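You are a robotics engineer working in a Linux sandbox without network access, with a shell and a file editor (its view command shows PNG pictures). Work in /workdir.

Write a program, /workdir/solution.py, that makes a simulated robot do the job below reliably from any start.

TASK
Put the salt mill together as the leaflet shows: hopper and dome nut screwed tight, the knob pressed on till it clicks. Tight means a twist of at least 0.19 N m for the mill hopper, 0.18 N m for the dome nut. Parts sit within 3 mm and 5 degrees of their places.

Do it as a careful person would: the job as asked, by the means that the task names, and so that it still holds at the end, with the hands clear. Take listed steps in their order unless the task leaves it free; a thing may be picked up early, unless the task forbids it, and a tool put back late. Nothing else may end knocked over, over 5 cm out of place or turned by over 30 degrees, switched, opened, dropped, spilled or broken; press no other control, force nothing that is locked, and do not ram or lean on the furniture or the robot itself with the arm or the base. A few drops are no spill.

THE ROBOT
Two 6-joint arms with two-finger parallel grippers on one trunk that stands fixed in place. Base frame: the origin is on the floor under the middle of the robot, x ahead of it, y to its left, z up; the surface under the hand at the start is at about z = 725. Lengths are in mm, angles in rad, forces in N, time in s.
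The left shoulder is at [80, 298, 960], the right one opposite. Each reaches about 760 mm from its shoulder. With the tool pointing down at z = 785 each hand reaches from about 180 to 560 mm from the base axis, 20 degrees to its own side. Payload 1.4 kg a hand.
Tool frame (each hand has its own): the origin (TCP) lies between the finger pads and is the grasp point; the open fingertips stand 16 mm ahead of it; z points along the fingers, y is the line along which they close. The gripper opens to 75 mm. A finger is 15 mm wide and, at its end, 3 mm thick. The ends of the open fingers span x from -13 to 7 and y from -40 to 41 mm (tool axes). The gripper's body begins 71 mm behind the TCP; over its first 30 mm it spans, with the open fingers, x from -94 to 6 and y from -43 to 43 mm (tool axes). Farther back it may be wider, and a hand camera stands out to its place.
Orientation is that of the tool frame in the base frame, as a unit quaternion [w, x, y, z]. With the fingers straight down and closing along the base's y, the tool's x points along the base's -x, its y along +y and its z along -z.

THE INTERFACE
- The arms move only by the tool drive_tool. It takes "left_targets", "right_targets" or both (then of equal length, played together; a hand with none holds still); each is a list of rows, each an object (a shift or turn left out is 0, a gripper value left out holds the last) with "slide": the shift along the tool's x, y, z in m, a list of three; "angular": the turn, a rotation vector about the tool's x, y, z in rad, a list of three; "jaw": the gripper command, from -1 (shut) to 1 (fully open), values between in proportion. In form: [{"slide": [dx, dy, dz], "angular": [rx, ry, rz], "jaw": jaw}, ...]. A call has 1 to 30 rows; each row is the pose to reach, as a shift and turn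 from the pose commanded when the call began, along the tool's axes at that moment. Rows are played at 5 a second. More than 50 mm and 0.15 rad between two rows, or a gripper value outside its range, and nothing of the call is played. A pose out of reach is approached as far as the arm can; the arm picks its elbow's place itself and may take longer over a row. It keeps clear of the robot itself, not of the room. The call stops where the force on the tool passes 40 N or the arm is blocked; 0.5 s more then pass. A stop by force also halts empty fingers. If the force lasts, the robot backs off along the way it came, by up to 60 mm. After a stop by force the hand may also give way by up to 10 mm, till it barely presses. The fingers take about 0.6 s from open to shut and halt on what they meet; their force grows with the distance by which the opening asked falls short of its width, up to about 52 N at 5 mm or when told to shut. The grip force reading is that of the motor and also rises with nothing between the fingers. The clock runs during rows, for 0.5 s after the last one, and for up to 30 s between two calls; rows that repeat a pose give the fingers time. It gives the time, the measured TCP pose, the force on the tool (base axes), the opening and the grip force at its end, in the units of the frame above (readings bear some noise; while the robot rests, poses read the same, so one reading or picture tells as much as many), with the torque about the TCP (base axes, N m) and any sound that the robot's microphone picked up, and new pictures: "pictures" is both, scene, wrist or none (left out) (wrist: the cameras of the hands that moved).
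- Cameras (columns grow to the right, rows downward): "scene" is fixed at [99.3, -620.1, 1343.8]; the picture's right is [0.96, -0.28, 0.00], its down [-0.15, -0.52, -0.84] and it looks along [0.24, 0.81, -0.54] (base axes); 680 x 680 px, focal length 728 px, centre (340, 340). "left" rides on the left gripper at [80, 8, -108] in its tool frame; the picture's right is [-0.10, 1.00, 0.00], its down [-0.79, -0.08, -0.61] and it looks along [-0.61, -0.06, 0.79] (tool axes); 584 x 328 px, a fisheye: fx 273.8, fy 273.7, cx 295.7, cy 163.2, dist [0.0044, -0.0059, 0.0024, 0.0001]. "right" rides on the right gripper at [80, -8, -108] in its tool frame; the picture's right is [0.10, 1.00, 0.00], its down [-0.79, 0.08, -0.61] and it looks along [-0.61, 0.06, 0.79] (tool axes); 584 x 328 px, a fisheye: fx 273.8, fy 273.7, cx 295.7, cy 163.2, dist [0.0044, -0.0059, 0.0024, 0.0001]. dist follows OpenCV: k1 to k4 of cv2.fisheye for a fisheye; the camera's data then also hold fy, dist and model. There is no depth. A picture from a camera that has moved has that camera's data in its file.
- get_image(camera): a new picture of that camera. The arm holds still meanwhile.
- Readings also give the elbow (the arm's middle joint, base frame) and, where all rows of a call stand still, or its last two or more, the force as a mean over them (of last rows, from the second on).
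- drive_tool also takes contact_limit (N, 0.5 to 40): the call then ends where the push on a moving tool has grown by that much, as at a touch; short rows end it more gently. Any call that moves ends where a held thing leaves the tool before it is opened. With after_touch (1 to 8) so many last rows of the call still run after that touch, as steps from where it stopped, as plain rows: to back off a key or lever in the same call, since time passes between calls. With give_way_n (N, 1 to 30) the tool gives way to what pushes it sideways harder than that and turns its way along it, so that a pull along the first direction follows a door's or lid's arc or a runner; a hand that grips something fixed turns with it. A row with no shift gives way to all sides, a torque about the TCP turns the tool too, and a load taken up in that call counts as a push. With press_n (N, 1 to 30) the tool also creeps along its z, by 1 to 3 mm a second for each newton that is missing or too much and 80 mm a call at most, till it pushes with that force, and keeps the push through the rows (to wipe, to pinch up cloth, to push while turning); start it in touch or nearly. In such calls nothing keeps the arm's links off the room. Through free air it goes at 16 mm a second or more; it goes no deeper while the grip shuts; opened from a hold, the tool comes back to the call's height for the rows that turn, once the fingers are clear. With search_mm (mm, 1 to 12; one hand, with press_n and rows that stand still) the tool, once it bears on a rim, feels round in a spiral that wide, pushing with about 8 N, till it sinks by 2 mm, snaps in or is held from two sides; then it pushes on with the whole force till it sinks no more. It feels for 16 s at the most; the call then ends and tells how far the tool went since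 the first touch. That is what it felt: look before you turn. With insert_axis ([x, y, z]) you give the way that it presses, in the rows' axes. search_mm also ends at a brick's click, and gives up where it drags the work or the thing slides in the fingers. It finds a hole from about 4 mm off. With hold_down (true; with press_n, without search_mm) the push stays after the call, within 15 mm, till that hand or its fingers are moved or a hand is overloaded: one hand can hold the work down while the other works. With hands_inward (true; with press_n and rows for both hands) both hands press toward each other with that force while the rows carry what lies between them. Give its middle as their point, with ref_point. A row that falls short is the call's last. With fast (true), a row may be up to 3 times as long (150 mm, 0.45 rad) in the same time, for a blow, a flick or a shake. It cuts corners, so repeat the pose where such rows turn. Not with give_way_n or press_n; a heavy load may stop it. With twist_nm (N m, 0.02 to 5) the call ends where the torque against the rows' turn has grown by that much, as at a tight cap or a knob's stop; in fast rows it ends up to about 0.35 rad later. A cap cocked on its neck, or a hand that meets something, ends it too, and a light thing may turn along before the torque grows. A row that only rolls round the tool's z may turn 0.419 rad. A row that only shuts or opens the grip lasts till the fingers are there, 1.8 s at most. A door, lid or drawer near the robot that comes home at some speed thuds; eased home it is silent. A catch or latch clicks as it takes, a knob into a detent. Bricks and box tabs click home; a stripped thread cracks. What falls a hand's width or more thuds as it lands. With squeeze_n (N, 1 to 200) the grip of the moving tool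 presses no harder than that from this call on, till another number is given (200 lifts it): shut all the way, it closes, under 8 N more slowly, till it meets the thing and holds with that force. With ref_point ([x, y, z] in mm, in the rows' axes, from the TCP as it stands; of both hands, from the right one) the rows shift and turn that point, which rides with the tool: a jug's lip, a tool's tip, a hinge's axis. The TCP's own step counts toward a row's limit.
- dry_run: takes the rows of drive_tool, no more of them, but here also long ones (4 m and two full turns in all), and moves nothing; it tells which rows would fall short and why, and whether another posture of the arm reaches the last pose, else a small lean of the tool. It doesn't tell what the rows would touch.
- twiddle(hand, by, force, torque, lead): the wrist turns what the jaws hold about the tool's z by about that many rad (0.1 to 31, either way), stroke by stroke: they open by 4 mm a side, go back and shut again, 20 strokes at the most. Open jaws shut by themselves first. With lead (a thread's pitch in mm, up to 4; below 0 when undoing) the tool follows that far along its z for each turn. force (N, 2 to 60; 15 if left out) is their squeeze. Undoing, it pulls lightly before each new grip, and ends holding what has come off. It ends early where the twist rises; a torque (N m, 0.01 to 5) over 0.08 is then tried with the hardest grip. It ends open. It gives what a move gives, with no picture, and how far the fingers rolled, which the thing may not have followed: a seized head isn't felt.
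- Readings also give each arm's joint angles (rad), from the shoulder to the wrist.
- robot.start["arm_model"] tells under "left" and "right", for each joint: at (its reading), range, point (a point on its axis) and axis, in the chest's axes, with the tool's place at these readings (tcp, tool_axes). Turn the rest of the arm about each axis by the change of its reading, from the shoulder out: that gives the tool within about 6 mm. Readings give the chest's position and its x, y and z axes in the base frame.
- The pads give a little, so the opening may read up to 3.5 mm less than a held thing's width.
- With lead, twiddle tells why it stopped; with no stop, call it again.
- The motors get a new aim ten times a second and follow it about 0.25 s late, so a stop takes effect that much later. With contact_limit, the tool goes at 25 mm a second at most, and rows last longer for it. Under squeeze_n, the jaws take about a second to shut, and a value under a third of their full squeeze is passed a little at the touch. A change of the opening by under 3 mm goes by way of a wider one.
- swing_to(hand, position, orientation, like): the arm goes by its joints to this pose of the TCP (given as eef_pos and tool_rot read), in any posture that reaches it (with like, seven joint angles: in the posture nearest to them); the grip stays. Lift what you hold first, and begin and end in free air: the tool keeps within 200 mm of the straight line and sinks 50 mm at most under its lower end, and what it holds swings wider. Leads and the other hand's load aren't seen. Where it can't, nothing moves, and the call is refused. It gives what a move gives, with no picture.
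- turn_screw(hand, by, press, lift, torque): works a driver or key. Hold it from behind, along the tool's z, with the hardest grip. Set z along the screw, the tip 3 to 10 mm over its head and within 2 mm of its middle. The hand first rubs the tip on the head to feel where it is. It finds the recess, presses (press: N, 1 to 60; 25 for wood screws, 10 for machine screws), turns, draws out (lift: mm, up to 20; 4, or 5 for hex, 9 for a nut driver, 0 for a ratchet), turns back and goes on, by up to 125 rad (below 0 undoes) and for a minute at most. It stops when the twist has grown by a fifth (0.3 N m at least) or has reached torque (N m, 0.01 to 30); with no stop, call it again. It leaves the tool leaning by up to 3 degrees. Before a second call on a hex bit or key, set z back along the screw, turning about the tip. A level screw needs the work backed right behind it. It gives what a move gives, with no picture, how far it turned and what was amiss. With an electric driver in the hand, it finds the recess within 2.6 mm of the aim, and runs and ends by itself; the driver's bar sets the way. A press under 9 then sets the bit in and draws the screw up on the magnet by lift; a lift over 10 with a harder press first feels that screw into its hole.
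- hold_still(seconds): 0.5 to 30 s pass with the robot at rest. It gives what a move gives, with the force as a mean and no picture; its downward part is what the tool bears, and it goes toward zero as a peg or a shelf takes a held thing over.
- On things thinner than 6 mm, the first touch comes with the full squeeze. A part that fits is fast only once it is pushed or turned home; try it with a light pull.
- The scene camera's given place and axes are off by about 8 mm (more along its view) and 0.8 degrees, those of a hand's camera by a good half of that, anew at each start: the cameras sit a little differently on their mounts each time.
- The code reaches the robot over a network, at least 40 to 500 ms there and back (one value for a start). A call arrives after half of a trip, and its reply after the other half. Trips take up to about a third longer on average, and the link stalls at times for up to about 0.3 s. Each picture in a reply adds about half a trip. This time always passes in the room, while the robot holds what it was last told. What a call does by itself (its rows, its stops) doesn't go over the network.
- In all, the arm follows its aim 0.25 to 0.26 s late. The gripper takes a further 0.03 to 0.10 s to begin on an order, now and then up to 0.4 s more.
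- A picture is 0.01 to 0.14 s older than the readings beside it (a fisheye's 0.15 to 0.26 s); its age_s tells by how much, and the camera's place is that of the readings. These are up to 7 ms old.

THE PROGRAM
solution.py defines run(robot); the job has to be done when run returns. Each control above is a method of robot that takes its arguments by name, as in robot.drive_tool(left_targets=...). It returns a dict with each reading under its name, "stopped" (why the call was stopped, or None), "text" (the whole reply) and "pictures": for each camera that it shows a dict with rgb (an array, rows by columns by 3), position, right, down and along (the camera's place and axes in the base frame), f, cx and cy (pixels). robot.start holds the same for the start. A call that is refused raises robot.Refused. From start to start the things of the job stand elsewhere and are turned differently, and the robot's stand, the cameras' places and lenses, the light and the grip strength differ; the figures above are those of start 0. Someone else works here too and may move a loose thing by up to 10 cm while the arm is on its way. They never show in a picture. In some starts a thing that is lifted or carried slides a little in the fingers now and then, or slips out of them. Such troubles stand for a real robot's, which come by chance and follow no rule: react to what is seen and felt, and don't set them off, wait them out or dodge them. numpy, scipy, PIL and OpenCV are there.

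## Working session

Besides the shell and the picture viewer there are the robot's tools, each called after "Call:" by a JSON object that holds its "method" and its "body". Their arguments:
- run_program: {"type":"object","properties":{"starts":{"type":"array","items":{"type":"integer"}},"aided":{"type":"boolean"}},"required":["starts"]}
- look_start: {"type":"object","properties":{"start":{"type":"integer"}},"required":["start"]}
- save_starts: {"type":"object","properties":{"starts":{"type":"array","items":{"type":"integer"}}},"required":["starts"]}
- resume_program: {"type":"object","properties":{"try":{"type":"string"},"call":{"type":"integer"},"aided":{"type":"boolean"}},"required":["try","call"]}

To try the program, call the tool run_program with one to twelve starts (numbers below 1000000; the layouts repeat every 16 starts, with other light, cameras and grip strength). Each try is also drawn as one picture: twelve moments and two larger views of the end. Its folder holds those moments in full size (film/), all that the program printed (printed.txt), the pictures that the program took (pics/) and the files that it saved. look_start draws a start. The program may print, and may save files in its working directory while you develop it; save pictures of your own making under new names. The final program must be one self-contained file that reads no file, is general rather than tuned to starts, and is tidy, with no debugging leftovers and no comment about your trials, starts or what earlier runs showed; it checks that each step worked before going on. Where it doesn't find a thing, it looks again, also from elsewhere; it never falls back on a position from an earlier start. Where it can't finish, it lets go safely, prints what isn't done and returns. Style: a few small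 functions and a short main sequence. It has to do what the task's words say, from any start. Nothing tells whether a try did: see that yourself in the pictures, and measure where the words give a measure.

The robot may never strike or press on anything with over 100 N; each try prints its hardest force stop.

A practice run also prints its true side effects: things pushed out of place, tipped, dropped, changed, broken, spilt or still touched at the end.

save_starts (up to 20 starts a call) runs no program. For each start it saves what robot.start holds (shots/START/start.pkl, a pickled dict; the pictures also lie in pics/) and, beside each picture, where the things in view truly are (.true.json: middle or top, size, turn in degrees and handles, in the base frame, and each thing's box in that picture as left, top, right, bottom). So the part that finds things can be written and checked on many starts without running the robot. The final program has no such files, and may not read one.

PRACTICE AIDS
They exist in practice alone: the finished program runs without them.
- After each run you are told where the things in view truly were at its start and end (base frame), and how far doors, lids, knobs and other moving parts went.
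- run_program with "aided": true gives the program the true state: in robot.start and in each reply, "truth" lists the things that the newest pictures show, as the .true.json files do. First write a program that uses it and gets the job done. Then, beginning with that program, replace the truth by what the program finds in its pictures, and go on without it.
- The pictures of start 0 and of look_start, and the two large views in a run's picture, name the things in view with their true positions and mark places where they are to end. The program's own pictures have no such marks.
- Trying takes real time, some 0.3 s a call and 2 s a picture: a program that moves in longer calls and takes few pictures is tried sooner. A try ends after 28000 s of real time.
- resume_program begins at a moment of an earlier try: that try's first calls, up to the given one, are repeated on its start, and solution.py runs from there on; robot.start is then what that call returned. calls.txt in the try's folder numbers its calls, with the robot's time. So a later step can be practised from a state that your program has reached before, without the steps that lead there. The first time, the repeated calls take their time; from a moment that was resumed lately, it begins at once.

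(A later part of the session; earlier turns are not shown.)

View /workdir/runs/035_start136/film.png

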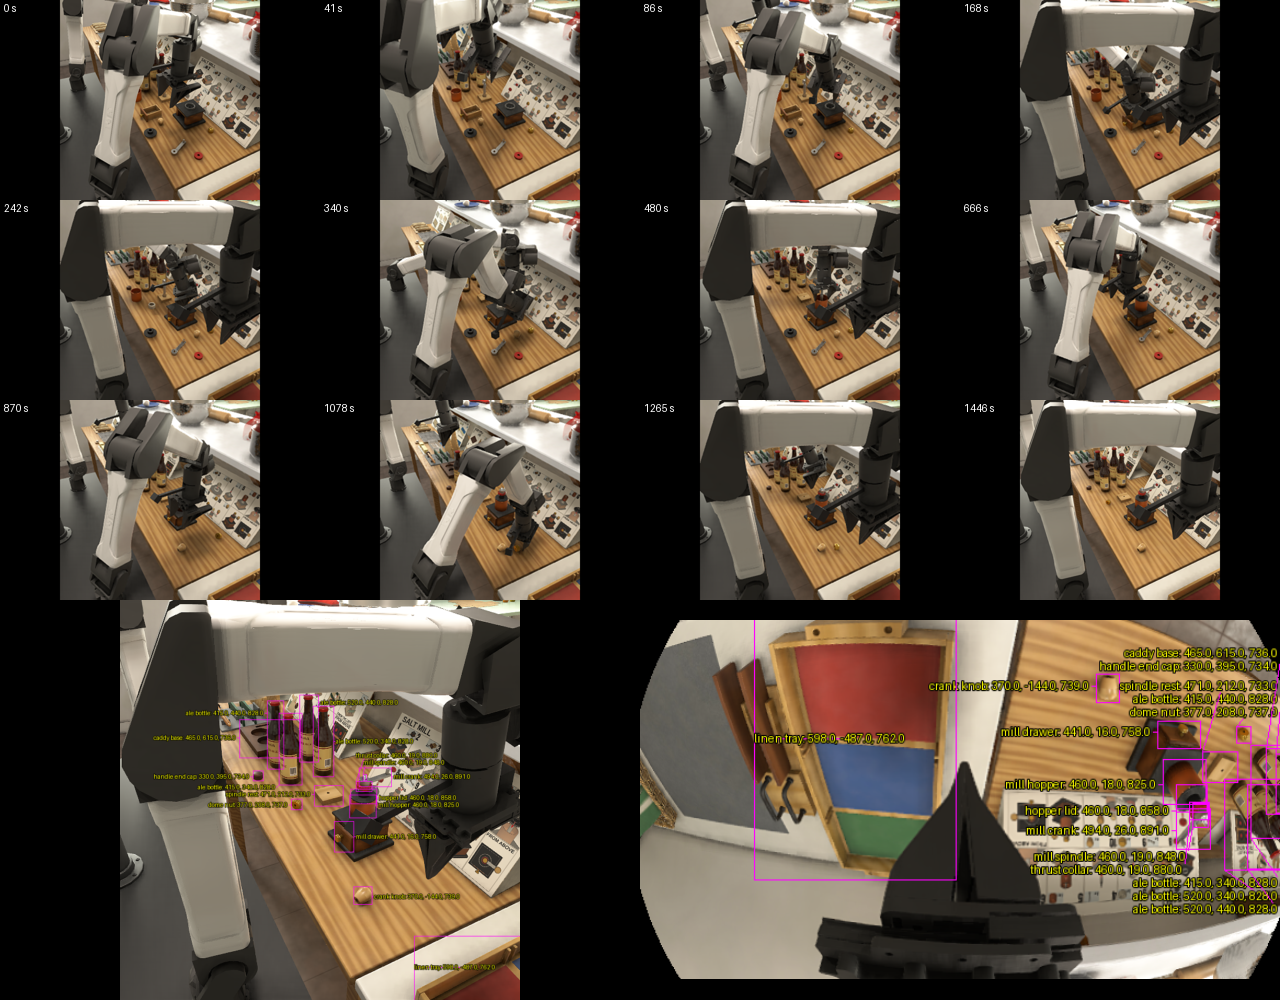

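```bash
cd /workdir && cat > t4.py <<'E'
import cv2, numpy as np, glob, sys
run=sys.argv[1]; ims=[]
for n in sys.argv[2:]:
    i=cv2.imread(glob.glob(f'/workdir/runs/{run}/pics/{int(n):03d}_*.png')[0])
    i=cv2.resize(i[20:260,140:460],None,fx=1.25,fy=1.25,interpolation=cv2.INTER_CUBIC); i=(255*(i/255)**0.8).astype(np.uint8); cv2.putText(i,n,(5,20),0,0.7,(0,255,0),2); ims.append(i)
while len(ims)%4: ims.append(np.zeros_like(ims[0]))
cv2.imwrite('/workdir/v/b.png',np.vstack([np.hstack(ims[k:k+4]) for k in range(0,len(ims),4)]))
E
./py t4.py 035_start136 524 528 534 569 572 574 610 613 616 622 646 727 730 734 740 845 848 852 858 952
```

```text
(no output)
```

View /workdir/v/b.png

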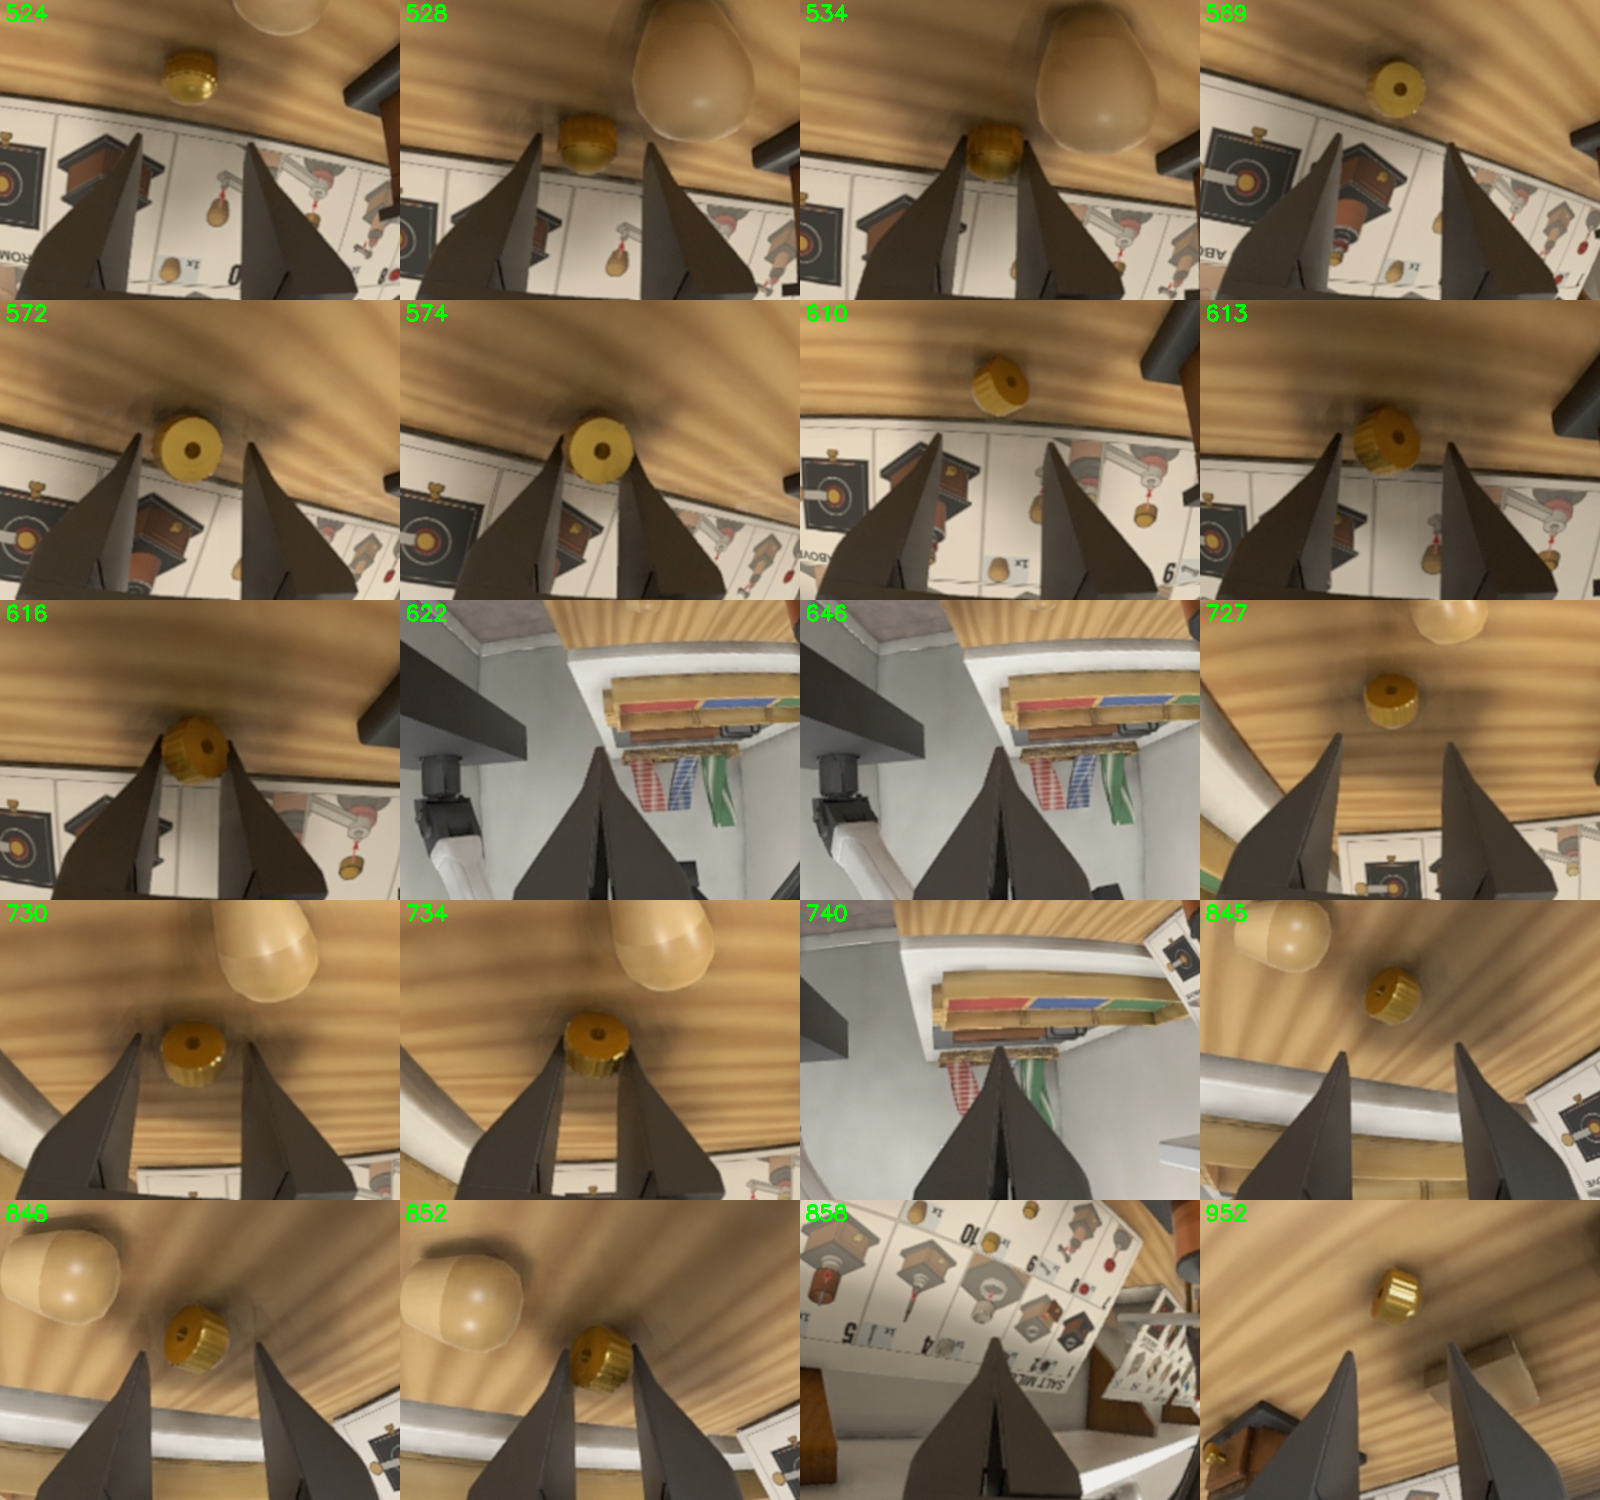

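```bash
cd /workdir && ls runs/035_start137/pics | grep png | sort -n | sed 's/.png//; s/_left/l/; s/_right/r/' | tr '\n' ' '
```

```text
000l 000r 000_scene 006l 008l 011l 013l 016l 020r 022r 025r 027r 030r 034l 037l 039l 042l 044l 047l 051r 053r 056r 058r 061r 063r 067l 068r 074l 082l 086r 087l 099l 101l 104l 106l 108l 111l 114r 117r 119r 121r 124r 126r 129r 137r 142r 154r 161r 167l 168r 177l 185l 188r 189l 192r 199r 206r 210l 211r 221l 233l 235l 236r 241l 246l 247r 251l 252r 260l 261r 265l 266r 269l 270r 275l 279l 280r 287l 288r 295l 296r 302l 303r 313l 314r 318l 319r 322l 323r 330l 334l 335r 339l 340r 344l 345r 350l 351r 355l 392l 394l 395r 404l 408l 409r 414l 415r 424l 425r 429l 430r 444l 445r 453l 454r 458l 459r 464r 465l 468r 475r 480r 481l 487r 488l 492r 493l 510r 511l 519r 520l 524r 525l 528l 529r 533l 553l 555l 557l 559l 561l 564l 567r 569r 571r 573r 575r 577r 582l 585l 588l 592l 593r 599l 600r 605l 606r 614l 615r 619l 621r 624r 625l 628r 636r 640r 641l 645r 646l 658r 659l 664r 665l 668r 674l 762l 764l 767r 768l 774r 778r 779l 782r 783l 797r 800r 
```

```bash
cd /workdir && ./py t4.py 035_start137 67 74 82 86 129 137 528 533 582 585 588 592; awk '{print}' runs/035_start137/calls.txt | grep -n get_image | sed -n '115,122p'; awk 'NR>=484 && NR<=520' runs/035_start137/calls.txt | tr '\n' ';'
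```

```text
418:418 737.1 s get_image
419:419 737.4 s get_image
422:422 740.5 s get_image
429:429 747.1 s get_image
434:434 763.1 s get_image
435:435 763.3 s get_image
441:441 769.1 s get_image
442:442 769.4 s get_image
484 819.0 s drive_tool;485 819.1 s get_image;486 820.2 s drive_tool;487 821.2 s drive_tool;488 822.2 s drive_tool;489 823.2 s drive_tool;490 824.2 s drive_tool;491 825.2 s drive_tool;492 826.6 s drive_tool;493 828.0 s drive_tool;494 829.6 s drive_tool;495 830.5 s swing_to;496 831.2 s drive_tool;497 832.4 s drive_tool;498 834.0 s drive_tool;499 834.9 s swing_to;500 835.6 s drive_tool;501 836.8 s drive_tool;502 838.4 s drive_tool;503 845.7 s drive_tool;504 846.5 s drive_tool;505 846.5 s get_image;506 849.4 s drive_tool;507 849.5 s get_image;508 852.5 s drive_tool;509 852.6 s get_image;510 856.7 s drive_tool;511 856.7 s get_image;512 860.4 s drive_tool;513 860.5 s get_image;514 864.5 s drive_tool;515 864.6 s get_image;516 869.2 s drive_tool;517 873.5 s drive_tool;518 873.6 s get_image;519 876.5 s drive_tool;520 876.5 s get_image;
```

View /workdir/v/b.png

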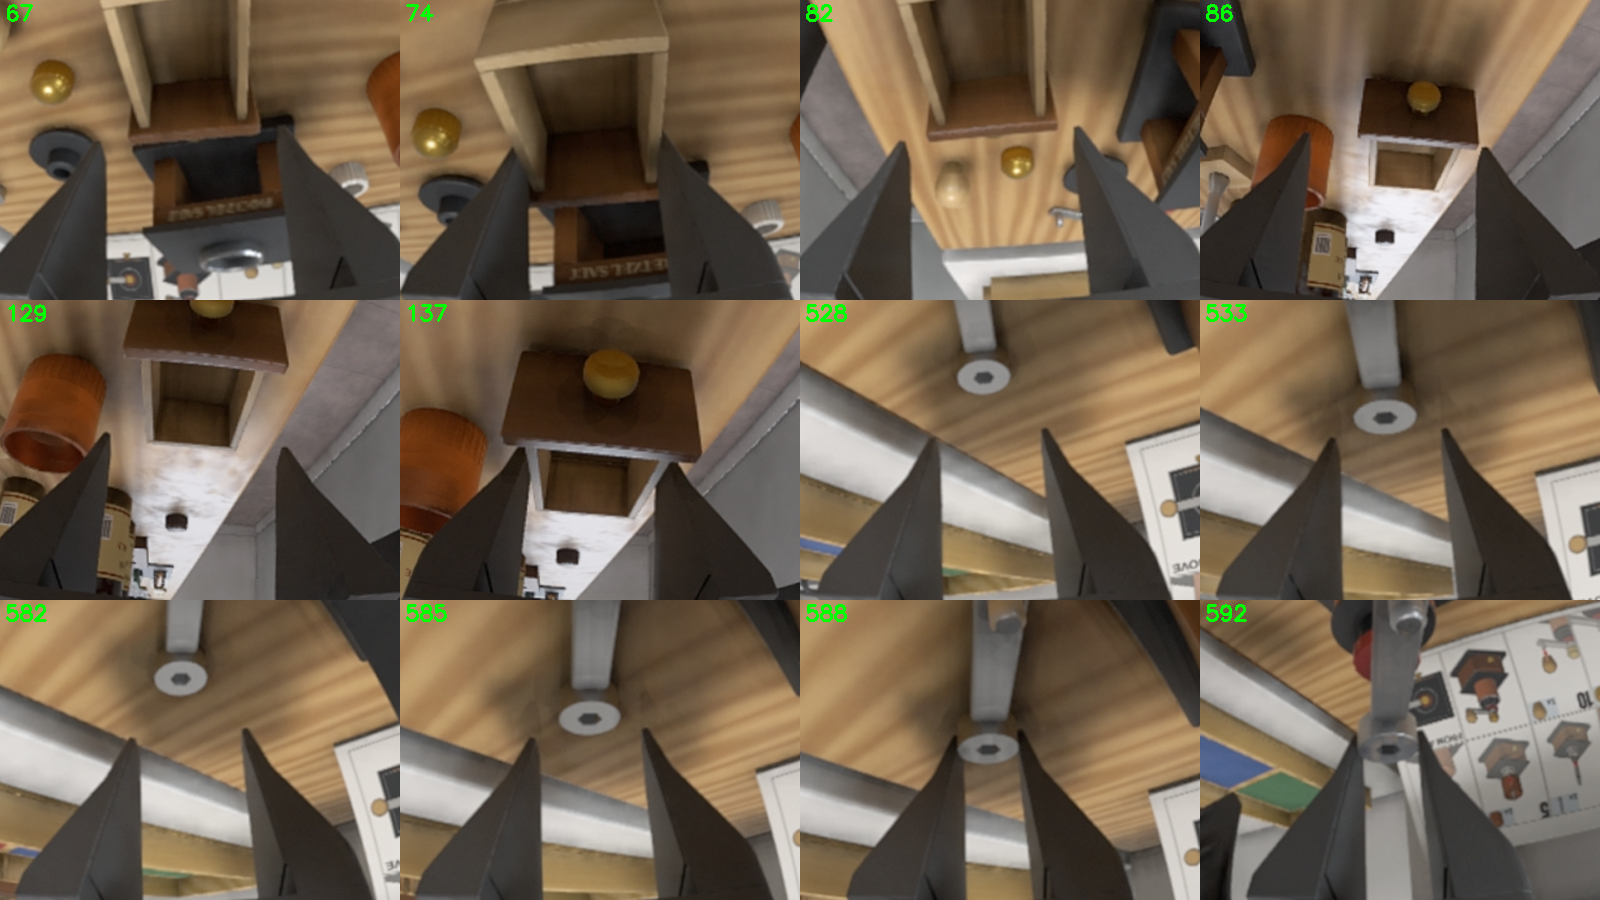

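```bash
cd /workdir && cmp solution.py runs/035_start137/solution.py && echo "same as last run" && python3 -m py_compile solution.py && grep -n -i -E "open\(|pickle|truth|imwrite|imread|\.note\(|start [0-9]|TODO|debug" solution.py; grep -n "print(" solution.py; wc -l solution.py
```

```text
same as last run
1877:            print(f"Trying to {label}: {trouble}")
1889:        print(f"Taking the hands away: {trouble}")
1897:    print("Not done: " + "; ".join(label for label, _ in to_do) if to_do else "The mill is put together.")
1897 solution.py
```

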